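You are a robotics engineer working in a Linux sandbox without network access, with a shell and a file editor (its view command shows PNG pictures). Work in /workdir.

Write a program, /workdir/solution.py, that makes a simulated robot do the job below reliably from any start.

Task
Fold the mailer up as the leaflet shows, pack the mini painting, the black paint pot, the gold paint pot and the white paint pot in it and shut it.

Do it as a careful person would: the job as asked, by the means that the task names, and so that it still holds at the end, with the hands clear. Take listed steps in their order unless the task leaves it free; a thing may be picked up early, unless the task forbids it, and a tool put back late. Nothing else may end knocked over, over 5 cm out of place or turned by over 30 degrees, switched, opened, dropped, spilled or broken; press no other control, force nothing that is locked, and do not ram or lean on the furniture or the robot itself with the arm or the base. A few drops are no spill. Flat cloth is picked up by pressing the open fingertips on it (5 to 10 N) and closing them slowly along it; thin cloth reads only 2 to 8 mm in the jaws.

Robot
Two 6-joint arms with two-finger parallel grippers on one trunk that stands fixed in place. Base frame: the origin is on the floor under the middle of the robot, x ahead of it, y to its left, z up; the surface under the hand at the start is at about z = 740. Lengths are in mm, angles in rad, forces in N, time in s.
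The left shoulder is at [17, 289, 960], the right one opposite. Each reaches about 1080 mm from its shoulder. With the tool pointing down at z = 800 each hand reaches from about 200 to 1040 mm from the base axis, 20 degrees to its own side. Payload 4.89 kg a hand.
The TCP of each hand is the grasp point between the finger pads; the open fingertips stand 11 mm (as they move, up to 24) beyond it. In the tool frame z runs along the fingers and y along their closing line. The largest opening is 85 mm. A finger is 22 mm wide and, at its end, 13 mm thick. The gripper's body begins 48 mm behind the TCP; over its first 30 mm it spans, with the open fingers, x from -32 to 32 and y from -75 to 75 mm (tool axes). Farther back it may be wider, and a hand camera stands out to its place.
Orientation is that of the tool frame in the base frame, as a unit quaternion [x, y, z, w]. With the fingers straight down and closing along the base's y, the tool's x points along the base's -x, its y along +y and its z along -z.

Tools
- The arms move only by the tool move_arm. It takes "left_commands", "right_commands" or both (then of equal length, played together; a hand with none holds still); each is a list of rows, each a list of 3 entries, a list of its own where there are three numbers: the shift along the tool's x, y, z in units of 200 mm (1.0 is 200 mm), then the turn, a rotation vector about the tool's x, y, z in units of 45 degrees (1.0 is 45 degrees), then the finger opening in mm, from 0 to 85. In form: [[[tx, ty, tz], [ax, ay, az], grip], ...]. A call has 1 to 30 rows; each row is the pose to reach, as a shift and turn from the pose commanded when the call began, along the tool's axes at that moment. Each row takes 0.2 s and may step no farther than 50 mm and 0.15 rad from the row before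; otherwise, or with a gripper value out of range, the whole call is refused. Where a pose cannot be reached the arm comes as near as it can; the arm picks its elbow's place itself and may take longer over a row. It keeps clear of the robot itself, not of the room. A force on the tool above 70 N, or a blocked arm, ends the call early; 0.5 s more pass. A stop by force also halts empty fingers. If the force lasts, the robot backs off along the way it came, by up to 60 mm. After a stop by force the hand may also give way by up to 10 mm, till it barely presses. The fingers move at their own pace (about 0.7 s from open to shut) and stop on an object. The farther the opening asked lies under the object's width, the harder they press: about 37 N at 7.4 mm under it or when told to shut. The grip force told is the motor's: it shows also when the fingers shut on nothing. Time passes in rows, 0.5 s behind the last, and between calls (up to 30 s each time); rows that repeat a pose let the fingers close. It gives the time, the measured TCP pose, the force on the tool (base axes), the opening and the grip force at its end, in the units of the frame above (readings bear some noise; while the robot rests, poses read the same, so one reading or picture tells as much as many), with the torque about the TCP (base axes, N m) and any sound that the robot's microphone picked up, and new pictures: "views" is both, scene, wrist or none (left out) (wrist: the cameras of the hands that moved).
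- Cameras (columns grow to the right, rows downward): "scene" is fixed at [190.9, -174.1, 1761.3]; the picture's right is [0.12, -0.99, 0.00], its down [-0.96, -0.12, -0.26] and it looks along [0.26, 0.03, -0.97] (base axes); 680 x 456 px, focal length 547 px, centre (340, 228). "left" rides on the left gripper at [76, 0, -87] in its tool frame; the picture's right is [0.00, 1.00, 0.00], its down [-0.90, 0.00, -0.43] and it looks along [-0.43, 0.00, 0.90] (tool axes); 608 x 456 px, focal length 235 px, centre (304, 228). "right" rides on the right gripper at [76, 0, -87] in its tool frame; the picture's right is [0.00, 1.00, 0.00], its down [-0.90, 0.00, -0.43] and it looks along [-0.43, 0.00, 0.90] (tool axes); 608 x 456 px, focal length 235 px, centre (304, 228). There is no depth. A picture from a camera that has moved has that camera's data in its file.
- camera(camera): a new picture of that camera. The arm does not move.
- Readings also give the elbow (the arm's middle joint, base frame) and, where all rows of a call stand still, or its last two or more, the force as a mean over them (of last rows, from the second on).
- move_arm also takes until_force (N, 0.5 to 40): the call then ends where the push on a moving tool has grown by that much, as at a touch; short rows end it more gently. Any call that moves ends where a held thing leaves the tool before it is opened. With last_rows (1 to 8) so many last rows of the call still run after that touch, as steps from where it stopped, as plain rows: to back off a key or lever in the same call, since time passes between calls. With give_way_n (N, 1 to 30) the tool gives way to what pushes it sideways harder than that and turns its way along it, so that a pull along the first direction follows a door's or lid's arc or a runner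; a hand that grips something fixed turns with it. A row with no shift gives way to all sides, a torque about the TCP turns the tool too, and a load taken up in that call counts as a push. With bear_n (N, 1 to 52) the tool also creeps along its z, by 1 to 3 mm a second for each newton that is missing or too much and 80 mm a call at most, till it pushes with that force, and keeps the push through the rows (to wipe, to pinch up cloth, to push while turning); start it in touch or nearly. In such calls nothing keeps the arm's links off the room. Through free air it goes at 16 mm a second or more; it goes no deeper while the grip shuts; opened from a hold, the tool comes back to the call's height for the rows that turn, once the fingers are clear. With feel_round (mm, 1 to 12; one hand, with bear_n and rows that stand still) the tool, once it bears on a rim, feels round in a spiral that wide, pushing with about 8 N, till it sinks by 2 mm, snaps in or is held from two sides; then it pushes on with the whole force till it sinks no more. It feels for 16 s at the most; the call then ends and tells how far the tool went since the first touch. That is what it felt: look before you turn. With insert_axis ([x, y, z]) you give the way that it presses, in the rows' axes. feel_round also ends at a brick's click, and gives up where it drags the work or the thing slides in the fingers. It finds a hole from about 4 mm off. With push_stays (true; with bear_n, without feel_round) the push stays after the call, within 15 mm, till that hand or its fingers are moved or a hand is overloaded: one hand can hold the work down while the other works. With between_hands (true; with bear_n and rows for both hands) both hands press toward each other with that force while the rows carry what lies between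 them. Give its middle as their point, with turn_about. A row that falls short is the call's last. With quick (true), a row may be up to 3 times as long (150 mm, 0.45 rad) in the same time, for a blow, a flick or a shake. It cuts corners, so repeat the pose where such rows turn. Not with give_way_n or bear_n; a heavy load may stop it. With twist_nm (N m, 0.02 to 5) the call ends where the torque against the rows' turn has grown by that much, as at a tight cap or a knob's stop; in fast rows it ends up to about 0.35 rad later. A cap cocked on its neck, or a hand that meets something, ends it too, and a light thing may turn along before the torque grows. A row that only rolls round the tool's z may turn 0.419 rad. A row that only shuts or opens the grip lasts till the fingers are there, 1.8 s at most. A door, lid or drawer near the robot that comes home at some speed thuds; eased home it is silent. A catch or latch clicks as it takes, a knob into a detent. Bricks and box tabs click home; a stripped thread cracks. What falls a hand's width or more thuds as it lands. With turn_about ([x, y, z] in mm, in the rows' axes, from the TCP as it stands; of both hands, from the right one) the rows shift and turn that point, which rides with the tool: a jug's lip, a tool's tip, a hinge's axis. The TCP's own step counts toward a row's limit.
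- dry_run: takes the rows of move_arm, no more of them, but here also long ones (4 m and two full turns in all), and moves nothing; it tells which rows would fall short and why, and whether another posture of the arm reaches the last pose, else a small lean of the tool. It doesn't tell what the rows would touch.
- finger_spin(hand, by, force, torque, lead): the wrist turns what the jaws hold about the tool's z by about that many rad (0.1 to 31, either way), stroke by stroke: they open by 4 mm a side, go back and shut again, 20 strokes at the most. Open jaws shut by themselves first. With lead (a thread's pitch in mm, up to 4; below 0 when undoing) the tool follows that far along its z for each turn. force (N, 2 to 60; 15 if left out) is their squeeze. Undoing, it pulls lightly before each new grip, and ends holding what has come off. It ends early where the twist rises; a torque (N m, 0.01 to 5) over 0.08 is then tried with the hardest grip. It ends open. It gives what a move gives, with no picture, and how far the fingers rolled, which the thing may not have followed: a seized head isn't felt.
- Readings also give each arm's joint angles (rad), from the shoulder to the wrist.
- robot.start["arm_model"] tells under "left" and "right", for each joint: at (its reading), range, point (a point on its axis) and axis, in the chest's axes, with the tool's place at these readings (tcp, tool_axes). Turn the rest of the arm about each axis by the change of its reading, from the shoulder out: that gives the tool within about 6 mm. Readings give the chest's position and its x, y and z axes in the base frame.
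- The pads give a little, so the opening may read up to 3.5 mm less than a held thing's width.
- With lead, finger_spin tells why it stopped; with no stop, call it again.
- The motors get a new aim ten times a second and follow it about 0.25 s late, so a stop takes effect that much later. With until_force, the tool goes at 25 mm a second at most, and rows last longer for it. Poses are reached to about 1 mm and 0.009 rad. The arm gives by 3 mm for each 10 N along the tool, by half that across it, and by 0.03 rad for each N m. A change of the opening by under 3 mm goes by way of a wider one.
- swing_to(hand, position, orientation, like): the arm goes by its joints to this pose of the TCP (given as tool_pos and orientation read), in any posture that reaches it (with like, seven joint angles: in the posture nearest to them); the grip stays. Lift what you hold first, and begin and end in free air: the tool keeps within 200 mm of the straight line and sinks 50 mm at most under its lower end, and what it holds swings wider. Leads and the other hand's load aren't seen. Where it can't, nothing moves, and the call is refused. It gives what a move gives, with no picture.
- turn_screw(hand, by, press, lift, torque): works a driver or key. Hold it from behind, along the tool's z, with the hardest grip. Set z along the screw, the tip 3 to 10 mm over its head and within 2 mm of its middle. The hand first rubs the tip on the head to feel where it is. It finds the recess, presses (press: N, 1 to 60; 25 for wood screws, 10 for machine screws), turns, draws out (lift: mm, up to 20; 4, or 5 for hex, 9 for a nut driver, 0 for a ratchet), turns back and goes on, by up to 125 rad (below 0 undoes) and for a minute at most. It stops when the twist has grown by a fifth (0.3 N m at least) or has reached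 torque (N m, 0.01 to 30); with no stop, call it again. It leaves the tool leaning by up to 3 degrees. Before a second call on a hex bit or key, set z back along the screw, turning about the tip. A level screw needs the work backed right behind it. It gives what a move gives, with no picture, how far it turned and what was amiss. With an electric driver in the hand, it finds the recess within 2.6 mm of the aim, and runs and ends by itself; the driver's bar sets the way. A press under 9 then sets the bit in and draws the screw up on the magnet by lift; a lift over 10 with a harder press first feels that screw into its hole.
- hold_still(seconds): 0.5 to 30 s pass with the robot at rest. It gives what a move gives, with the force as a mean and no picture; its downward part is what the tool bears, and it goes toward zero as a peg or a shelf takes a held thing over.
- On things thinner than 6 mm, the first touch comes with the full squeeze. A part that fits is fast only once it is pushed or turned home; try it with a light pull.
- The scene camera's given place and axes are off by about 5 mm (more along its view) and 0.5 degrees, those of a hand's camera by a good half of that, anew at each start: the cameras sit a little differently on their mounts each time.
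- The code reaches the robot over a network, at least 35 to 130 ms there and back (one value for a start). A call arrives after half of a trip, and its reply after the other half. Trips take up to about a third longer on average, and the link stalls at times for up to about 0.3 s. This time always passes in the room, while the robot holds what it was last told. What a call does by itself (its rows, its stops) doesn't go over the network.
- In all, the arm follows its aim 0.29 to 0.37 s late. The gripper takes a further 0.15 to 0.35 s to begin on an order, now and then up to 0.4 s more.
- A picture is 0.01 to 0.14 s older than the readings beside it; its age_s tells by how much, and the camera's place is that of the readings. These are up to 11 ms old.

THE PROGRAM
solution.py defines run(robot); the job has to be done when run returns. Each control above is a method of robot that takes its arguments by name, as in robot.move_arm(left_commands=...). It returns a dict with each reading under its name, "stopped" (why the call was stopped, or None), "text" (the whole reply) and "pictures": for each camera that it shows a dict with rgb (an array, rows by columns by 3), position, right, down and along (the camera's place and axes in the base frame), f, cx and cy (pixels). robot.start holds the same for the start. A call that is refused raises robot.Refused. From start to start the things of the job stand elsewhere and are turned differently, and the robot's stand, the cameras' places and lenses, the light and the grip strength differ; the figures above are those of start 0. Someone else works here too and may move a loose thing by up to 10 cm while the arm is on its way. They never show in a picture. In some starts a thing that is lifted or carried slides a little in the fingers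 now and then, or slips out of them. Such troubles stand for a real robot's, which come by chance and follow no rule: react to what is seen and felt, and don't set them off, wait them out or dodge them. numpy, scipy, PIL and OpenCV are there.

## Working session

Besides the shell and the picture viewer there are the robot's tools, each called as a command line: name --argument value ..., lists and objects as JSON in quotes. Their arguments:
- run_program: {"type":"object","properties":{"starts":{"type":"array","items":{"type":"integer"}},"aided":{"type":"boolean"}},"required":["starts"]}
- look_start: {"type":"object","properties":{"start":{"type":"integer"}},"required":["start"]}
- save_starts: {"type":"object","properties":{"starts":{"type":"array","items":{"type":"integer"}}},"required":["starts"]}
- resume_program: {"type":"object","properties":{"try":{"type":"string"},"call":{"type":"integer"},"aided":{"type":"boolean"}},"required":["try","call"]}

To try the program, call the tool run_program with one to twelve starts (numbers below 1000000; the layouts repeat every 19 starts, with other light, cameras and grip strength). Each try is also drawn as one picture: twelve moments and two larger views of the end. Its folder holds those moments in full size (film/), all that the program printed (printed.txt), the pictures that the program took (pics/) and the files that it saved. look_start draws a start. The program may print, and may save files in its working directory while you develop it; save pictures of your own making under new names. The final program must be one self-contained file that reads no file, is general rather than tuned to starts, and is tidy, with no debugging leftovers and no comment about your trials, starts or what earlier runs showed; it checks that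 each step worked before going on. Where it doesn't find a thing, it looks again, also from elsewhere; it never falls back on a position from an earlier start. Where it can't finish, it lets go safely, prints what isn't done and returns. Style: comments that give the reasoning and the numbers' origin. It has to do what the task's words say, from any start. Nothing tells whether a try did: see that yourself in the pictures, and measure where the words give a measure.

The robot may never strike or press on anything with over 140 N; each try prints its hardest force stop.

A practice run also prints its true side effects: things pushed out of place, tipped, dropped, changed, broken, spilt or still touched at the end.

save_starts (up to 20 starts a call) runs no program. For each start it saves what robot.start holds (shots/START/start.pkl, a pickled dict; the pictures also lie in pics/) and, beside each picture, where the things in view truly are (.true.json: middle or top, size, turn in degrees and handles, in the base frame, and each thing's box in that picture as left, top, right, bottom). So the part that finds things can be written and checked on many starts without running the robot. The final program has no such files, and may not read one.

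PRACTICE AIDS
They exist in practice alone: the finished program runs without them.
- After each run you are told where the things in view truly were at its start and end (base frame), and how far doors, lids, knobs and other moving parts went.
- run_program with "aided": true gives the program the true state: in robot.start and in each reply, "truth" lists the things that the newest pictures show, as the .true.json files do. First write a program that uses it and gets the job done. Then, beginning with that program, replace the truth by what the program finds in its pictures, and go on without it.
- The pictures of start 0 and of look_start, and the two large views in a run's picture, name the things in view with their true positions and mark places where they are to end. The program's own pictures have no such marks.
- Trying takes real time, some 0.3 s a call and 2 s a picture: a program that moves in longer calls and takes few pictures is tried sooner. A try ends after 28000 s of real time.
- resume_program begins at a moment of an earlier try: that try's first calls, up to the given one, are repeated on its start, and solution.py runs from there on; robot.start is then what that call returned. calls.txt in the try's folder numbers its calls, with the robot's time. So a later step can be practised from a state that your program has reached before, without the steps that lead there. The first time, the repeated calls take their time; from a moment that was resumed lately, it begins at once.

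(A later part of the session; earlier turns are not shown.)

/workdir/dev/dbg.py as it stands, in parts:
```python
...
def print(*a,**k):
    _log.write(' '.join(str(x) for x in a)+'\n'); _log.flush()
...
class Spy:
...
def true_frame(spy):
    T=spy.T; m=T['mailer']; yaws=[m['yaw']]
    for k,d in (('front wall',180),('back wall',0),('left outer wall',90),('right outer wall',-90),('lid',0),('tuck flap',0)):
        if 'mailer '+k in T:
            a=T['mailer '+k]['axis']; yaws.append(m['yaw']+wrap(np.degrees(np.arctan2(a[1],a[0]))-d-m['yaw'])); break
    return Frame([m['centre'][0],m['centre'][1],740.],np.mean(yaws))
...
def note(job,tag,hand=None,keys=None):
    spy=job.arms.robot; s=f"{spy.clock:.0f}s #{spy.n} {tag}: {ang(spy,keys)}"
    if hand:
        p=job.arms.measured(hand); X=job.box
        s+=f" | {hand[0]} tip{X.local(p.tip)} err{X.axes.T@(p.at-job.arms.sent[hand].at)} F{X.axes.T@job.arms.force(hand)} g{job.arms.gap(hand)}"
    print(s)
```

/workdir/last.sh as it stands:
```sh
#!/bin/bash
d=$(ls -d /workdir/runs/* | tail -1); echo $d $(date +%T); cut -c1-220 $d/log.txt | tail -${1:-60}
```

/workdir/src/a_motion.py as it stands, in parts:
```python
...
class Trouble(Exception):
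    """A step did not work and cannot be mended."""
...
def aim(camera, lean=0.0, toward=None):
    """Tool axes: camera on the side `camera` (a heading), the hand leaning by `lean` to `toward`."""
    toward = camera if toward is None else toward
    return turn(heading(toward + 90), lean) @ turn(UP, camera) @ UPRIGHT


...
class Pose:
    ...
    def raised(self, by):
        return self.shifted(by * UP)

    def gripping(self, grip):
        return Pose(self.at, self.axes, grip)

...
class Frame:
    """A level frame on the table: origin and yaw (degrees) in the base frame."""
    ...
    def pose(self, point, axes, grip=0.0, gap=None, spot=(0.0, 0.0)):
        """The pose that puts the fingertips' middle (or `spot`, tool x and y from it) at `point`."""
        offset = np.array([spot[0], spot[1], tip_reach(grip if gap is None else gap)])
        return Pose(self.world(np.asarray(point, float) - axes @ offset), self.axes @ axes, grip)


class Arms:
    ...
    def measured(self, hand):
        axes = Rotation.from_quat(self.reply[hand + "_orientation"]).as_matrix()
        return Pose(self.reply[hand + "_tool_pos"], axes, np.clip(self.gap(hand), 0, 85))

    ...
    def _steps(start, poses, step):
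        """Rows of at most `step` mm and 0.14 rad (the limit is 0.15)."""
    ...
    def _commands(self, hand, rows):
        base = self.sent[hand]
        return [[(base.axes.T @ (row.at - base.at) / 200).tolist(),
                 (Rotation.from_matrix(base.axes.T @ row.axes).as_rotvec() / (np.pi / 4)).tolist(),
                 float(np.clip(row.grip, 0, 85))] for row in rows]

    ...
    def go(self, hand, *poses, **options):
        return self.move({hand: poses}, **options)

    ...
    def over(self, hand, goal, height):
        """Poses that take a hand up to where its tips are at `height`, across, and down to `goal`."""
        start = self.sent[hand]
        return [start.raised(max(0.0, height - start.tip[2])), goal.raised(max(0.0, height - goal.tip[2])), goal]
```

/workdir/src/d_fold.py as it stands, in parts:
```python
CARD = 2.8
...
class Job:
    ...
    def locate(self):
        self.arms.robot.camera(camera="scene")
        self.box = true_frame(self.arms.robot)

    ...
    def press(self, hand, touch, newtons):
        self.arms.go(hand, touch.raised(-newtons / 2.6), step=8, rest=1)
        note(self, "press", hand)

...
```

```bash
cd /workdir; ls; cat mk.sh; cat src/a_motion.py; cat src/d_fold.py
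```

```text
__pycache__
dev
last.sh
mk.sh
pics
runs
shots
solution.py
src
start0
tmp
#!/bin/bash
cd /workdir; cat src/*.py dev/dbg.py dev/$1.py > solution.py; python3 -m py_compile solution.py; date +%T
import re

import cv2
import numpy as np
from scipy.spatial.transform import Rotation

HANDS = ("left", "right")
UP = np.array([0.0, 0.0, 1.0])
# Fingers straight down, camera on the +x side.
UPRIGHT = np.diag([1.0, -1.0, -1.0])
PAD_HALF_WIDTH = 11.0
PAD_THICKNESS = 8.0


class Trouble(Exception):
    """A step did not work and cannot be mended."""


def cos(deg):
    return np.cos(np.radians(deg))


def sin(deg):
    return np.sin(np.radians(deg))


def heading(deg):
    return np.array([cos(deg), sin(deg), 0.0])


def turn(axis, deg):
    return Rotation.from_rotvec(np.radians(deg) * np.asarray(axis, float)).as_matrix()


def wrap(deg, period=360.0):
    return (deg + period / 2) % period - period / 2


def aim(camera, lean=0.0, toward=None):
    """Tool axes: camera on the side `camera` (a heading), the hand leaning by `lean` to `toward`."""
    toward = camera if toward is None else toward
    return turn(heading(toward + 90), lean) @ turn(UP, camera) @ UPRIGHT


def tip_reach(gap):
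    """How far the fingertips stand beyond the TCP: they ride on 57.5 mm links, 11 mm open to 24 shut."""
    return np.sqrt(57.5 ** 2 - (gap / 2 - 5.7) ** 2) - 33.0


def split(axes):
    """A hand's axes as its lean (a level rotation vector) and its spin from the rest pose (degrees)."""
    body = -axes[:, 2]
    hinge = np.cross(UP, body)
    size = np.linalg.norm(hinge)
    lean = hinge / size * np.arctan2(size, body[2]) if size > 1e-9 else np.zeros(3)
    side = Rotation.from_rotvec(-lean).apply(axes[:, 0])
    return lean, wrap(np.degrees(np.arctan2(side[1], side[0])) - 180)


def blend(first, second, share):
    """Axes between two others. The spin never crosses 180 degrees, where the wrist's range ends."""
    (lean0, spin0), (lean1, spin1) = split(first), split(second)
    lean = Rotation.from_rotvec(lean0 + share * (lean1 - lean0)).as_matrix()
    return lean @ turn(UP, 180 + spin0 + share * (spin1 - spin0)) @ UPRIGHT


class Pose:
    """A hand's TCP, tool axes and finger opening in the base frame."""

    def __init__(self, at, axes, grip):
        self.at, self.axes, self.grip = np.asarray(at, float), axes, float(grip)

    def shifted(self, by):
        return Pose(self.at + by, self.axes, self.grip)

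    def raised(self, by):
        return self.shifted(by * UP)

    def gripping(self, grip):
        return Pose(self.at, self.axes, grip)

    @property
    def tip(self):
        return self.at + self.axes[:, 2] * tip_reach(self.grip)


class Frame:
    """A level frame on the table: origin and yaw (degrees) in the base frame."""

    def __init__(self, origin, yaw):
        self.origin, self.yaw = np.asarray(origin, float), float(yaw)
        self.axes = turn(UP, yaw)

    def world(self, point):
        return self.origin + np.asarray(point, float) @ self.axes.T

    def local(self, point):
        return (np.asarray(point, float) - self.origin) @ self.axes

    def pose(self, point, axes, grip=0.0, gap=None, spot=(0.0, 0.0)):
        """The pose that puts the fingertips' middle (or `spot`, tool x and y from it) at `point`."""
        offset = np.array([spot[0], spot[1], tip_reach(grip if gap is None else gap)])
        return Pose(self.world(np.asarray(point, float) - axes @ offset), self.axes @ axes, grip)


class Arms:
    """Turns lists of poses into move_arm rows and keeps track of the commanded poses."""

    def __init__(self, robot):
        self.robot = robot
        self.reply = robot.start
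        self.sent = {hand: self.measured(hand) for hand in HANDS}
        self.heard = ""

    def gap(self, hand):
        return self.reply[hand + "_finger_gap"]

    def measured(self, hand):
        axes = Rotation.from_quat(self.reply[hand + "_orientation"]).as_matrix()
        return Pose(self.reply[hand + "_tool_pos"], axes, np.clip(self.gap(hand), 0, 85))

    def force(self, hand):
        return np.array(self.reply.get(hand + "_mean force", self.reply[hand + "_wrist_force"]))

    @staticmethod
    def _steps(start, poses, step):
        """Rows of at most `step` mm and 0.14 rad (the limit is 0.15)."""
        rows = []
        for goal in poses:
            (lean0, spin0), (lean1, spin1) = split(start.axes), split(goal.axes)
            angle = np.hypot(np.linalg.norm(lean1 - lean0), np.radians(spin1 - spin0))
            count = max(1, int(np.ceil(max(np.linalg.norm(goal.at - start.at) / step, angle / 0.13) - 1e-6)))
            for k in range(1, count + 1):
                share = k / count
                rows.append(Pose(start.at + share * (goal.at - start.at),
                                 blend(start.axes, goal.axes, share), goal.grip))
            start = goal
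        return rows

    def _commands(self, hand, rows):
        base = self.sent[hand]
        return [[(base.axes.T @ (row.at - base.at) / 200).tolist(),
                 (Rotation.from_matrix(base.axes.T @ row.axes).as_rotvec() / (np.pi / 4)).tolist(),
                 float(np.clip(row.grip, 0, 85))] for row in rows]

    def _after_stop(self, hand, rows, why):
        """The commanded pose that the robot keeps after a call that ended early."""
        now = self.measured(hand)
        found = re.search(r"row (\d+)", why)
        if not found or "row's line" not in why:
            return now.gripping(rows[-1].grip)
        index = min(int(found.group(1)), len(rows))
        first, second = ([self.sent[hand]] + rows)[index - 1:index + 1]
        way = second.at - first.at
        share = (now.at - first.at) @ way / (way @ way) if way @ way > 1e-9 else 0.0
        return Pose(first.at + share * way, blend(first.axes, second.axes, np.clip(share, 0, 1)), second.grip)

    def move(self, ways, step=45.0, rest=0, **options):
        """Plays {hand: poses} together, then `rest` still rows. Returns why it stopped early, or None."""
        plans = {hand: self._steps(self.sent[hand], poses, step) for hand, poses in ways.items()}
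        count = max(len(rows) for rows in plans.values()) + rest
        plans = {hand: rows + rows[-1:] * (count - len(rows)) for hand, rows in plans.items()}
        for first in range(0, count, 30):
            parts = {hand: rows[first:first + 30] for hand, rows in plans.items()}
            commands = {hand + "_commands": self._commands(hand, rows) for hand, rows in parts.items()}
            self.reply = self.robot.move_arm(views="none", **commands, **options)
            self.heard += " ".join(line for line in self.reply["text"].splitlines() if "sound" in line)
            why = self.reply["stopped"]
            short = [key for key in self.reply if "out of reach" in key]
            for hand, rows in parts.items():
                if any(key.startswith(hand) for key in short):
                    self.sent[hand] = self.measured(hand).gripping(rows[-1].grip)
                else:
                    self.sent[hand] = self._after_stop(hand, rows, why) if why else rows[-1]
            if short:
                raise Trouble(f"{short[0]}: {self.reply[short[0]]}")
            if why and "passed its limit" in why:
                raise Trouble(why)
            if why:
                return why
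        return None

    def go(self, hand, *poses, **options):
        return self.move({hand: poses}, **options)

    def wait(self, seconds):
        self.reply = self.robot.hold_still(seconds=seconds)

    def grip(self, hand, grip):
        return self.go(hand, self.sent[hand].gripping(grip))

    def over(self, hand, goal, height):
        """Poses that take a hand up to where its tips are at `height`, across, and down to `goal`."""
        start = self.sent[hand]
        return [start.raised(max(0.0, height - start.tip[2])), goal.raised(max(0.0, height - goal.tip[2])), goal]
CARD = 2.8
MID = CARD / 2
WALL_Y, WALL_H = 51.4, 55.5
LID_Y, FLAP_Y, FLAP_LEN = 106.5, 206.0, 48.0
SIDE_X, EAR_X, WING_X = 90.6, 87.2, 79.5
SIDE_LEN = 116.5


class Job:
    def __init__(self, robot):
        self.arms = Arms(robot)
        self.table = 740.0
        self.box = None

    def locate(self):
        self.arms.robot.camera(camera="scene")
        self.box = true_frame(self.arms.robot)

    def holder(self, x, y, camera, lean, grip=85.0):
        """The pose whose fingertips' lowest edge just touches the card at x, y."""
        return self.box.pose([x, y, CARD], aim(camera, lean), grip, spot=(PAD_HALF_WIDTH if lean else 0.0, 0.0))

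    def press(self, hand, touch, newtons):
        self.arms.go(hand, touch.raised(-newtons / 2.6), step=8, rest=1)
        note(self, "press", hand)

    def slide(self, hand, goal, camera=-90):
        arms, axes = self.arms, aim(camera)
        start = self.box.pose([0, 0, CARD], axes, 85)
        arms.go(hand, *arms.over(hand, start.raised(15), self.table + 120), rest=1)
        self.press(hand, start, 12)
        end = goal.pose([0, 0, CARD - 12 / 2.6], axes, 85)
        arms.go(hand, end, step=20, rest=2)
        note(self, "slid", hand)
        arms.go(hand, end.raised(30))
        self.box = goal

    def edge_pose(self, hinge, out, u, z, lean=0.0):
        """The shut fingers outside a crease: their inner tip edge u from it and z above the table."""
        return self.box.pose(np.array([*hinge, z]) + u * heading(out), aim(out, lean), spot=(-PAD_HALF_WIDTH, 0.0))

    def fold_over(self, hand, hinge, out, length, top, hold):
        arms = self.arms
        at = lambda u, z: self.edge_pose(hinge, out, u, z)
        arms.go(hand, at(length + 5, -1.2), step=8, rest=1)
        note(self, "down", hand)
        r = length - 4.5
        arms.go(hand, at(r, -1.2), *[at(r * cos(a), 0.3 + (r + 2) * sin(a)) for a in range(5, 41, 5)], step=6, rest=2)
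        note(self, "lifted", hand)
        arms.go(hand, at(length, 15), at(length + 3, 3), step=12)
        face = lambda a, r: at(r * cos(a) + MID * sin(a), MID + r * sin(a) - MID * cos(a))
        rise = [at(r * cos(a) + MID * sin(a), max(3.0, length * sin(a) - 11)) for a in range(14, 87, 6)]
        arms.go(hand, *rise, *[face(a, length - 13) for a in np.linspace(90, top, int((top - 90) / 8) + 2)], step=9, rest=3)
        note(self, "over", hand)
        arms.wait(hold)
        note(self, "held", hand)
        arms.go(hand, *[face(a, length - 13) for a in np.linspace(top, 100, 4)], at(22, length - 10), step=20)
        note(self, "released", hand)

    def crease_flap(self):
        arms, z = self.arms, self.table + 60
        touch = self.holder(0, 133, -90, 33)
        arms.move({"right": arms.over("right", touch.raised(15), z),
                   "left": arms.over("left", self.edge_pose((0, FLAP_Y), 90, FLAP_LEN + 8, 15), z)}, rest=1)
        self.press("right", touch, 35)
        self.fold_over("left", (0, FLAP_Y), 90, FLAP_LEN, 178, 8)

    def raise_front(self):
        arms, z = self.arms, self.table + 80
        touch = self.holder(-20, 22, 90, 33)
        arms.move({"left": arms.over("left", touch.raised(15), z),
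                   "right": arms.over("right", self.edge_pose((-28, -WALL_Y), -90, WALL_H + 8, 15), z)}, rest=1)
        self.press("left", touch, 35)
        self.fold_over("right", (-28, -WALL_Y), -90, WALL_H, 151, 8)

    def raise_back(self):
        arms, box, z = self.arms, self.box, self.table + 80
        touch = self.holder(0, 12, -90, 28)
        reach = FLAP_Y - WALL_Y

        def on_flap(a, lean, grip, up=12.0):
            point = np.array([0, WALL_Y + (reach + min(a / 10, 1.0)) * cos(a), MID + (reach + min(a / 10, 1.0)) * sin(a)])
            return box.pose(point + up * np.array([0, -sin(lean), cos(lean)]), aim(180, lean, -90), grip, gap=3)
        arms.move({"right": arms.over("right", touch.raised(15), z), "left": arms.over("left", on_flap(0, 5, 45), z)}, rest=1)
        self.press("right", touch, 25)
        arms.grip("left", 0)
        note(self, "flap gripped", "left")
        arms.go("left", *[on_flap(a, 5 + a * 0.35, 0) for a in range(4, 61, 4)], rest=2)
        note(self, "lid lifted", "left")
        arms.go("left", *[on_flap(a, 5 + a * 0.35, 0) for a in range(54, 27, -6)], rest=2)
        note(self, "lid eased", "left")
        arms.grip("left", 50)
        arms.go("left", on_flap(30, 15, 50, 75))
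        note(self, "lid left", "left")

        touch = self.holder(-172, 0, 180, 0, 60)
        behind = lambda a, r, lean, off=0.0: self.edge_pose((10, WALL_Y), 90, r * cos(a) + (MID + off) * sin(a), MID + r * sin(a) - (MID + off) * cos(a), lean)
        ready = self.edge_pose((10, WALL_Y), 90, reach + 20, 30, 45)
        arms.move({"right": arms.over("right", touch.raised(15), z), "left": arms.over("left", ready, self.table + 140)}, rest=1)
        self.press("right", touch, 30)
        note(self, "ready", "left")
        under = [self.edge_pose((10, WALL_Y), 90, reach * cos(a) - 14, MID + reach * sin(a) - 16, 45) for a in range(18, 67, 6)]
        arms.go("left", *under, step=18, rest=2)
        note(self, "under", "left")
        arms.go("left", *[behind(a, np.interp(a, [70, 100], [130, 44]), np.interp(a, [70, 100, 130], [45, 25, 5])) for a in range(70, 152, 5)], step=18, rest=3)
        note(self, "over", "left")
        arms.wait(8)
        note(self, "held", "left")
        arms.go("left", *[behind(a, 44, np.interp(a, [70, 100, 130], [45, 25, 5])) for a in (135, 120, 105, 90)], behind(90, 50, 30, 40), step=20)
        note(self, "released", "left")
```

```bash
cd /workdir; cat dev/dbg.py; cat dev/m1.py; cat dev/util.py; ./last.sh 60; ls runs
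```

```text
# ---- development helpers
import os, json, time
np.set_printoptions(precision=1, suppress=True, linewidth=200)
_log=open('log.txt','w')
def print(*a,**k):
    _log.write(' '.join(str(x) for x in a)+'\n'); _log.flush()
SHORT={'front wall':'F','back wall':'B','lid':'Lid','tuck flap':'T','left front ear':'lfe','right front ear':'rfe','left back ear':'lbe','right back ear':'rbe','left outer wall':'lo','left wall top':'lt','left inner wall':'li','right outer wall':'ro','right wall top':'rt','right inner wall':'ri','left lid wing':'lw','right lid wing':'rw'}
START=int(os.getcwd().split('start')[-1]) if 'start' in os.getcwd() else -1
class Spy:
    def __init__(s,r):
        s.r=r; s.start=r.start; s.Refused=r.Refused; s.n=0; s.T={t['name']:t for t in r.start.get('truth',[])}; s.clock=r.start['clock']
    def __getattr__(s,k):
        f=getattr(s.r,k)
        def g(*a,**kw):
            rep=f(*a,**kw); s.n+=1; s.clock=rep.get('clock',s.clock)
            if 'truth' in rep: s.T={t['name']:t for t in rep['truth']}
            if rep.get('stopped') and 'as was asked' not in rep['stopped']: print('   STOP',s.n,rep['stopped'][:120])
            for l in rep.get('text','').splitlines():
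                if 'sound' in l or 'heard' in l or 'click' in l: print('   SOUND',s.n,l)
            return rep
        return g
def true_frame(spy):
    T=spy.T; m=T['mailer']; yaws=[m['yaw']]
    for k,d in (('front wall',180),('back wall',0),('left outer wall',90),('right outer wall',-90),('lid',0),('tuck flap',0)):
        if 'mailer '+k in T:
            a=T['mailer '+k]['axis']; yaws.append(m['yaw']+wrap(np.degrees(np.arctan2(a[1],a[0]))-d-m['yaw'])); break
    return Frame([m['centre'][0],m['centre'][1],740.],np.mean(yaws))
def ang(spy,keys=None):
    T=spy.T; m=T.get('mailer',{})
    return ' '.join(f"{v}={T['mailer '+k]['now']:.0f}" for k,v in SHORT.items() if 'mailer '+k in T and (v in keys.split() if keys else abs(T['mailer '+k]['now'])>2))+f" @{np.array(m.get('centre',[0])).astype(int)}{m.get('yaw')} t{m.get('tilt')}"
def note(job,tag,hand=None,keys=None):
    spy=job.arms.robot; s=f"{spy.clock:.0f}s #{spy.n} {tag}: {ang(spy,keys)}"
    if hand:
        p=job.arms.measured(hand); X=job.box
        s+=f" | {hand[0]} tip{X.local(p.tip)} err{X.axes.T@(p.at-job.arms.sent[hand].at)} F{X.axes.T@job.arms.force(hand)} g{job.arms.gap(hand)}"
    print(s)
def run(robot):
    spy=Spy(robot); job=Job(spy); arms=job.arms
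    job.box=true_frame(spy)
    try:
        job.slide('left',Frame([540,240,740],0))
        arms.go('left',job.box.pose([0,330,120],aim(90)))
        job.locate(); note(job,'A')
        job.crease_flap(); job.locate()
        job.raise_front(); job.locate()
        job.raise_back(); job.locate(); note(job,'end')
    except Trouble as e: print('TROUBLE',e)
import numpy as np, cv2, json
from PIL import Image
def load(path):
    c=json.load(open(path[:-4]+'.json')); c['rgb']=np.array(Image.open(path).convert('RGB')); return c
def proj(c,P):
    d=np.asarray(P,float)-c['position']; z=d@c['along']
    return np.stack([c['cx']+c['f']*(d@c['right'])/z, c['cy']+c['f']*(d@c['down'])/z],-1)
def rect(c,cen,yaw,box,z,s):
    xs=np.arange(box[0],box[1],1/s); ys=np.arange(box[3],box[2],-1/s)
    X,Y=np.meshgrid(xs,ys); a=np.radians(yaw)
    P=np.stack([cen[0]+X*np.cos(a)-Y*np.sin(a),cen[1]+X*np.sin(a)+Y*np.cos(a),0*X+z],-1)
    uv=proj(c,P).astype(np.float32)-0.5
    return cv2.remap(c['rgb'],uv[...,0],uv[...,1],cv2.INTER_CUBIC)
def grid(im,box,s,d=20):
    im=im.copy()
    for x in range(int(np.ceil(box[0]/d))*d,box[1],d):
        u=int((x-box[0])*s); cv2.line(im,(u,0),(u,6),(255,0,0),1); cv2.putText(im,str(x),(u-10,18),0,0.35,(255,0,0),1)
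        for y in range(int(np.ceil(box[2]/d))*d,box[3],d): cv2.circle(im,(u,int((box[3]-y)*s)),1,(255,0,0),-1)
    for y in range(int(np.ceil(box[2]/d))*d,box[3],d):
        v=int((box[3]-y)*s); cv2.putText(im,str(y),(2,v+4),0,0.35,(255,0,0),1)
    return im
/workdir/runs/015_start13 10:03:27
4s #2 press:  @[538 237 741]-95.0 t0 | l tip[0.3 0.5 2.2] err[0.3 0.5 4. ] F[-1.2 -2.8 11.7] g85.4
8s #3 slid:  @[535 231 741]-93.0 t0 | l tip[-4.1  1.4  1.7] err[-0.9 -0.3  3.5] F[-3.  -1.6 10.4] g86.3
   STOP 4 stopped in row 1 (left hand): the held thing left the tool; the commanded pose is now the measured one
14s #6 A:  @[535 231 741]-93.0 t0
TROUBLE left hand out of reach, approached as far as the arm can: row 7 (row 7: joint 6 at its end (1 is at the shoulder); short by 11.0 mm and 0.105 rad)
002_start13
003_start13
004_start13
005_start13
006_start13
007_start13
008_start13
009_start15
010_start15
011_start15
012_start15
013_start15
014_start15
015_start13
```

View /workdir/runs/015_start13/film.png

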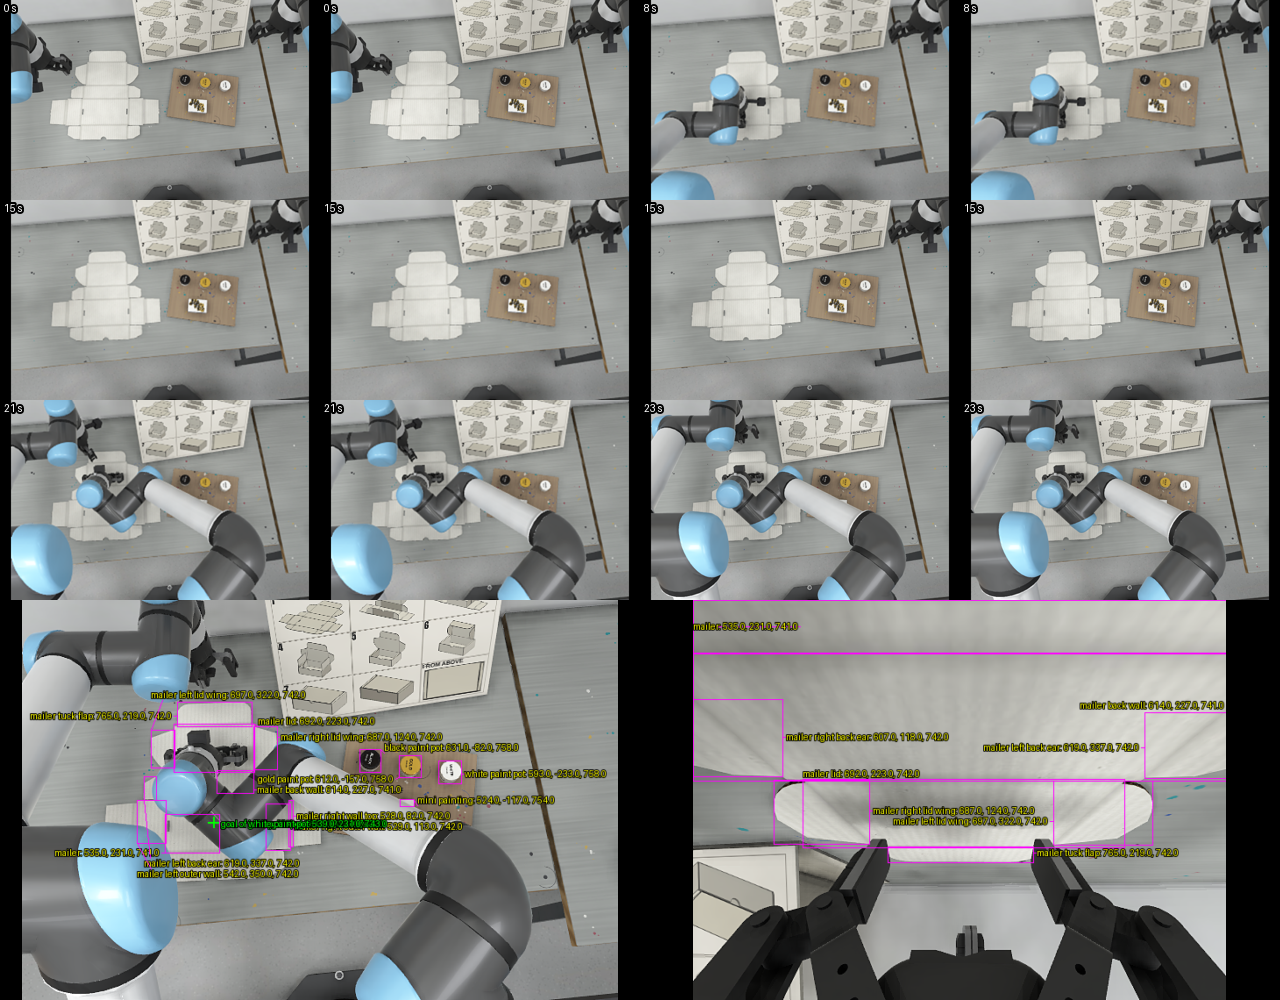

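```bash
cd /workdir; python3 - <<'E'
s=open('src/a_motion.py').read()
a=s.index("    def move(self, ways"); b=s.index("    def go(self")
new='''    def _plan(self, ways, step, rest):
        plans = {hand: self._steps(self.sent[hand], poses, step) for hand, poses in ways.items()}
        count = max(len(rows) for rows in plans.values()) + rest
        return {hand: rows + rows[-1:] * (count - len(rows)) for hand, rows in plans.items()}

    def move(self, ways, step=45.0, rest=0, carrying=False, **options):
        """Plays {hand: poses} together, then `rest` still rows. Returns why it stopped early, or None."""
        plans = self._plan(ways, step, rest)
        while all(plans.values()):
            parts = {hand: rows[:30] for hand, rows in plans.items()}
            commands = {hand + "_commands": self._commands(hand, rows) for hand, rows in parts.items()}
            self.reply = self.robot.move_arm(views="none", **commands, **options)
            self.heard += " ".join(line for line in self.reply["text"].splitlines() if "sound" in line)
            why = self.reply["stopped"]
            short = [key for key in self.reply if "out of reach" in key]
            for hand, rows in parts.items():
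                if any(key.startswith(hand) for key in short):
                    self.sent[hand] = self.measured(hand).gripping(rows[-1].grip)
                else:
                    self.sent[hand] = self._after_stop(hand, rows, why) if why else rows[-1]
            if short:
                raise Trouble(f"{short[0]}: {self.reply[short[0]]}")
            if not why:
                plans = {hand: rows[30:] for hand, rows in plans.items()}
            elif "passed its limit" in why:
                raise Trouble(why)
            elif "left the tool" in why and not carrying:
                # Open fingers that were pressed on the card read like a grip, so lifting them reads like a loss.
                done = self._row(why, len(next(iter(parts.values())))) - 1
                plans = self._plan({hand: rows[done:] for hand, rows in plans.items()}, 49.0, 0)
            else:
                return why
        return None

'''
s=s[:a]+new+s[b:]
s=s.replace('''    def _after_stop(self, hand, rows, why):
        """The commanded pose that the robot keeps after a call that ended early."""
        now = self.measured(hand)
        found = re.search(r"row (\\d+)", why)
        if not found or "row's line" not in why:
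            return now.gripping(rows[-1].grip)
        index = min(int(found.group(1)), len(rows))
''','''    @staticmethod
    def _row(why, count):
        """The number of the row in which a call stopped."""
        found = re.search(r"row (\\d+)", why)
        return min(int(found.group(1)), count) if found else count

    def _after_stop(self, hand, rows, why):
        """The commanded pose that the robot keeps after a call that ended early."""
        now, index = self.measured(hand), self._row(why, len(rows))
        if "row's line" not in why:
            return now.gripping(rows[index - 1].grip)
''')
open('src/a_motion.py','w').write(s)
E
cat > dev/m2.py <<'E'
def run(robot):
    spy=Spy(robot); job=Job(spy); arms=job.arms
    job.box=true_frame(spy); t0=time.time()
    try:
        x=-118; hand='left'
        def drag(goal,N,cam):
            box=job.box; axes=aim(cam)
            start=box.pose([x,0,CARD],axes,85)
            arms.go(hand,*arms.over(hand,start.raised(15),job.table+40),rest=1)
            job.press(hand,start,N)
            for s in (0.25,0.5,0.75,1):
                F=Frame(box.origin+s*(goal.origin-box.origin),box.yaw+s*(goal.yaw-box.yaw))
                arms.go(hand,F.pose([x,0,CARD-N/2.6],axes,85),step=20); job.box=F; note(job,'slide %.2f want %s %.0f'%(s,F.origin,F.yaw),hand)
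            arms.go(hand,arms.sent[hand],rest=2); note(job,'rest',hand)
            arms.go(hand,arms.sent[hand].raised(30)); job.locate(); note(job,'up')
        drag(Frame([540,240,740],0),8,180)
        drag(Frame([500,260,740],0),8,180)
    except Trouble as e: print('TROUBLE',e)
    print('real',t0,time.time())
E
./mk.sh m2
```

```text
10:04:13
```

run_program --starts '[13,15,2]' --aided true

```text
start 13: the program ran to its end; ended at 26 s after 19 calls; force stops 0; side effects: none; picture: runs/016_start13/film.png
truly, at the start (base frame, mm): mailer middle [538.0, 237.0, 741.0], turned -95.0 degrees; mini painting middle [524.0, -117.0, 754.0], turned 170.0 degrees; mailer inside top [542.0, 237.0, 743.0], turned -95.0 degrees; black paint pot middle [631.0, -82.0, 758.0], turned 158.0 degrees; gold paint pot middle [612.0, -157.0, 758.0], turned 167.0 degrees; white paint pot middle [593.0, -233.0, 758.0], turned 176.0 degrees; mailer left back ear middle [625.0, 340.0, 741.0], turned to 0.0 degrees (shut 90.0, open 0.0); mailer left outer wall middle [548.0, 355.0, 741.0], turned to -0.0 degrees (shut 90.0, open 0.0); mailer left wall top middle [551.0, 386.0, 741.0], turned to -0.0 degrees (shut 90.0, open 0.0); mailer left inner wall middle [553.0, 416.0, 741.0], turned to -0.0 degrees (shut 90.0, open 0.0); mailer left lid wing middle [703.0, 322.0, 741.0], turned to 0.0 degrees (shut 90.0, open 0.0); mailer back wall middle [617.0, 230.0, 741.0], turned to -0.0 degrees (shut 90.0, open 0.0); mailer left front ear middle [470.0, 353.0, 741.0], turned to -0.0 degrees (shut 90.0, open 0.0); mailer lid middle [694.0, 223.0, 741.0], turned to -0.0 degrees (shut 90.0, open 0.0); mailer front wall middle [460.0, 244.0, 741.0], turned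 to 0.0 degrees (shut 90.0, open 0.0); mailer tuck flap middle [767.0, 217.0, 741.0], turned to -0.0 degrees (shut 90.0, open 0.0)
truly, at the end (base frame, mm): mailer middle [506.0, 223.0, 742.0], turned -37.0 degrees; mini painting middle [524.0, -117.0, 754.0], turned 170.0 degrees; mailer inside top [508.0, 226.0, 743.0], turned -37.0 degrees; black paint pot middle [631.0, -82.0, 758.0], turned 158.0 degrees; gold paint pot middle [612.0, -157.0, 758.0], turned 167.0 degrees; white paint pot middle [593.0, -233.0, 758.0], turned 176.0 degrees; mailer left front ear middle [371.0, 227.0, 742.0], turned to -0.0 degrees (shut 90.0, open 0.0); mailer left outer wall middle [411.0, 294.0, 742.0], turned to 0.0 degrees (shut 90.0, open 0.0); mailer left wall top middle [387.0, 313.0, 742.0], turned to -0.1 degrees (shut 90.0, open 0.0); mailer left inner wall middle [363.0, 331.0, 742.0], turned to 0.1 degrees (shut 90.0, open 0.0); mailer left back ear middle [465.0, 351.0, 742.0], turned to 0.1 degrees (shut 90.0, open 0.0); mailer front wall middle [458.0, 160.0, 742.0], turned to 0.0 degrees (shut 90.0, open 0.0); mailer back wall middle [553.0, 286.0, 742.0], turned to -0.0 degrees (shut 90.0, open 0.0); mailer left lid wing middle [521.0, 408.0, 742.0], turned to 0.1 degrees (shut 90.0, open 0.0); mailer right front ear middle [546.0, 94.0, 742.0], turned to 0.0 degrees (shut 90.0, open 0.0); mailer lid middle [600.0, 347.0, 741.0], turned to 0.0 degrees (shut 90.0, open 0.0)
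truly, parts that move: mailer left back ear turns from 90 (shut) to 0 (open) degrees: 0 at the start, 0 to 0.1 on the way, 0.1 at the end; mailer left outer wall turns from 90 (shut) to 0 (open) degrees: -0 at the start, -0 to -0 on the way, 0 at the end; mailer left wall top turns from 90 (shut) to 0 (open) degrees: -0 at the start, -0.1 to 0.5 on the way, -0.1 at the end; mailer left inner wall turns from 90 (shut) to 0 (open) degrees: -0 at the start, -0 to 0.1 on the way, 0.1 at the end; mailer left lid wing turns from 90 (shut) to 0 (open) degrees: 0 at the start, 0 to 0.1 on the way, 0.1 at the end; mailer back wall turns from 90 (shut) to 0 (open) degrees: -0 at the start, -0 to -0 on the way, -0 at the end; mailer left front ear turns from 90 (shut) to 0 (open) degrees: -0 at the start, -0 to 0.1 on the way, -0 at the end; mailer lid turns from 90 (shut) to 0 (open) degrees: -0 at the start, -0 to -0 on the way, 0 at the end

start 15: the program ran to its end; ended at 21 s after 18 calls; force stops 0; side effects: none; picture: runs/016_start15/film.png
truly, at the start (base frame, mm): mailer middle [552.0, 179.0, 741.0], turned 6.0 degrees; mini painting middle [541.0, -166.0, 754.0], turned -79.0 degrees; mailer inside top [551.0, 183.0, 743.0], turned 6.0 degrees; black paint pot middle [470.0, -79.0, 758.0], turned -91.0 degrees; gold paint pot middle [547.0, -69.0, 758.0], turned -82.0 degrees; white paint pot middle [625.0, -60.0, 758.0], turned -73.0 degrees; small goods board middle [555.0, -119.0, 743.0], turned -83.0 degrees; mailer leaflet middle [841.0, -133.0, 873.0], turned -90.0 degrees; mailer right lid wing middle [634.0, 346.0, 741.0], turned to 0.0 degrees (shut 90.0, open 0.0); mailer right back ear middle [653.0, 268.0, 741.0],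 turned to 0.0 degrees (shut 90.0, open 0.0); mailer lid middle [535.0, 335.0, 741.0], turned to -0.0 degrees (shut 90.0, open 0.0); mailer tuck flap middle [527.0, 408.0, 741.0], turned to -0.0 degrees (shut 90.0, open 0.0); mailer back wall middle [543.0, 258.0, 741.0], turned to -0.0 degrees (shut 90.0, open 0.0); mailer right outer wall middle [670.0, 192.0, 741.0], turned to -0.0 degrees (shut 90.0, open 0.0); mailer right wall top middle [700.0, 195.0, 741.0], turned to -0.0 degrees (shut 90.0, open 0.0); mailer front wall middle [560.0, 101.0, 741.0], turned to 0.0 degrees (shut 90.0, open 0.0)
truly, at the end (base frame, mm): mailer middle [508.0, 251.0, 742.0], turned -1.0 degrees; mini painting middle [541.0, -166.0, 754.0], turned -79.0 degrees; mailer inside top [508.0, 255.0, 743.0], turned -1.0 degrees; black paint pot middle [470.0, -79.0, 758.0], turned -91.0 degrees; gold paint pot middle [547.0, -69.0, 758.0], turned -82.0 degrees; white paint pot middle [625.0, -60.0, 758.0], turned -73.0 degrees; mailer left outer wall middle [389.0, 254.0, 742.0], turned to -0.0 degrees (shut 90.0, open 0.0); mailer left wall top middle [358.0, 254.0, 742.0], turned to 0.4 degrees (shut 90.0, open 0.0); mailer left inner wall middle [329.0, 255.0, 742.0], turned to -0.0 degrees (shut 90.0, open 0.0); mailer left back ear middle [400.0, 331.0, 742.0], turned to 0.0 degrees (shut 90.0, open 0.0); mailer left front ear middle [396.0, 176.0, 742.0], turned to 0.1 degrees (shut 90.0, open 0.0); mailer back wall middle [510.0, 330.0, 742.0], turned to -0.0 degrees (shut 90.0, open 0.0); mailer left lid wing middle [412.0, 410.0, 742.0], turned to 0.0 degrees (shut 90.0, open 0.0); mailer front wall middle [506.0, 172.0, 742.0], turned to 0.1 degrees (shut 90.0, open 0.0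); mailer lid middle [512.0, 407.0, 742.0], turned to -0.0 degrees (shut 90.0, open 0.0); mailer right outer wall middle [626.0, 248.0, 742.0], turned to 0.0 degrees (shut 90.0, open 0.0)
truly, parts that move: mailer right lid wing turns from 90 (shut) to 0 (open) degrees: 0 at the start, 0 to 0 on the way, 0 at the end; mailer right back ear turns from 90 (shut) to 0 (open) degrees: 0 at the start, 0 to 0 on the way, 0 at the end; mailer lid turns from 90 (shut) to 0 (open) degrees: -0 at the start, -0 to -0 on the way, -0 at the end; mailer tuck flap turns from 90 (shut) to 0 (open) degrees: -0 at the start, -0 to -0 on the way, -0 at the end; mailer back wall turns from 90 (shut) to 0 (open) degrees: -0 at the start, -0 to 0.1 on the way, -0 at the end; mailer right outer wall turns from 90 (shut) to 0 (open) degrees: -0 at the start, -0 to -0 on the way, 0 at the end; mailer right wall top turns from 90 (shut) to 0 (open) degrees: -0 at the start, -0 to -0 on the way, -0 at the end; mailer front wall turns from 90 (shut) to 0 (open) degrees: 0 at the start, 0 to 0.1 on the way, 0.1 at the end

start 2: the program ran to its end; ended at 26 s after 18 calls; force stops 0; side effects: none; picture: runs/016_start2/film.png
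truly, at the start (base frame, mm): mailer middle [474.0, 134.0, 741.0], turned -70.0 degrees; mini painting middle [570.0, -275.0, 754.0], turned -71.0 degrees; mailer inside top [478.0, 135.0, 743.0], turned -70.0 degrees; black paint pot middle [488.0, -198.0, 758.0], turned -83.0 degrees; gold paint pot middle [564.0, -179.0, 758.0], turned -74.0 degrees; white paint pot middle [639.0, -159.0, 758.0], turned -65.0 degrees; mailer lid middle [621.0, 187.0, 741.0], turned to -0.0 degrees (shut 90.0, open 0.0); mailer tuck flap middle [691.0, 212.0, 741.0], turned to -0.0 degrees (shut 90.0, open 0.0); mailer right lid wing middle [656.0, 94.0, 741.0], turned to 0.0 degrees (shut 90.0, open 0.0); small goods board middle [578.0, -227.0, 743.0], turned -75.0 degrees; mailer back wall middle [549.0, 161.0, 741.0], turned to -0.0 degrees (shut 90.0, open 0.0); mailer right back ear middle [584.0, 57.0, 741.0], turned to 0.0 degrees (shut 90.0, open 0.0); mailer left lid wing middle [588.0, 281.0, 741.0], turned to 0.0 degrees (shut 90.0, open 0.0); mailer left back ear middle [510.0, 264.0, 741.0], turned to 0.0 degrees (shut 90.0, open 0.0); mailer right outer wall middle [514.0, 22.0, 741.0], turned to -0.0 degrees (shut 90.0, open 0.0); mailer right wall top middle [525.0, -7.0, 741.0], turned to -0.0 degrees (shut 90.0, open 0.0)
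truly, at the end (base frame, mm): mailer middle [505.0, 191.0, 742.0], turned -33.0 degrees; mini painting middle [570.0, -275.0, 754.0], turned -71.0 degrees; mailer inside top [507.0, 194.0, 743.0], turned -33.0 degrees; black paint pot middle [488.0, -198.0, 758.0], turned -83.0 degrees; gold paint pot middle [564.0, -179.0, 758.0], turned -74.0 degrees; white paint pot middle [639.0, -159.0, 758.0], turned -65.0 degrees; mailer left wall top middle [379.0, 272.0, 742.0], turned to -0.0 degrees (shut 90.0, open 0.0); mailer left outer wall middle [405.0, 256.0, 742.0], turned to 0.0 degrees (shut 90.0, open 0.0); mailer left inner wall middle [354.0, 289.0, 742.0], turned to 0.0 degrees (shut 90.0, open 0.0); mailer left front ear middle [370.0, 186.0, 742.0], turned to -0.0 degrees (shut 90.0, open 0.0); mailer left back ear middle [455.0, 316.0, 742.0], turned to 0.0 degrees (shut 90.0, open 0.0); mailer front wall middle [462.0, 125.0, 742.0], turned to 0.1 degrees (shut 90.0, open 0.0); mailer back wall middle [548.0, 257.0, 742.0], turned to 0.0 degrees (shut 90.0, open 0.0); mailer left lid wing middle [507.0, 377.0, 742.0], turned to 0.0 degrees (shut 90.0, open 0.0); mailer lid middle [590.0, 322.0, 742.0], turned to -0.0 degrees (shut 90.0, open 0.0); mailer right outer wall middle [604.0, 126.0, 742.0], turned to 0.0 degrees (shut 90.0, open 0.0)
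truly, parts that move: mailer lid turns from 90 (shut) to 0 (open) degrees: -0 at the start, -0 to -0 on the way, -0 at the end; mailer tuck flap turns from 90 (shut) to 0 (open) degrees: -0 at the start, -0 to -0 on the way, -0 at the end; mailer right lid wing turns from 90 (shut) to 0 (open) degrees: 0 at the start, 0 to 0 on the way, 0 at the end; mailer back wall turns from 90 (shut) to 0 (open) degrees: -0 at the start, -0 to -0 on the way, 0 at the end; mailer right back ear turns from 90 (shut) to 0 (open) degrees: 0 at the start, 0 to 0 on the way, 0 at the end; mailer left lid wing turns from 90 (shut) to 0 (open) degrees: 0 at the start, 0 to 0 on the way, 0 at the end; mailer left back ear turns from 90 (shut) to 0 (open) degrees: 0 at the start, 0 to 0 on the way, 0 at the end; mailer right outer wall turns from 90 (shut) to 0 (open) degrees: -0 at the start, -0 to -0 on the way, 0 at the end
```

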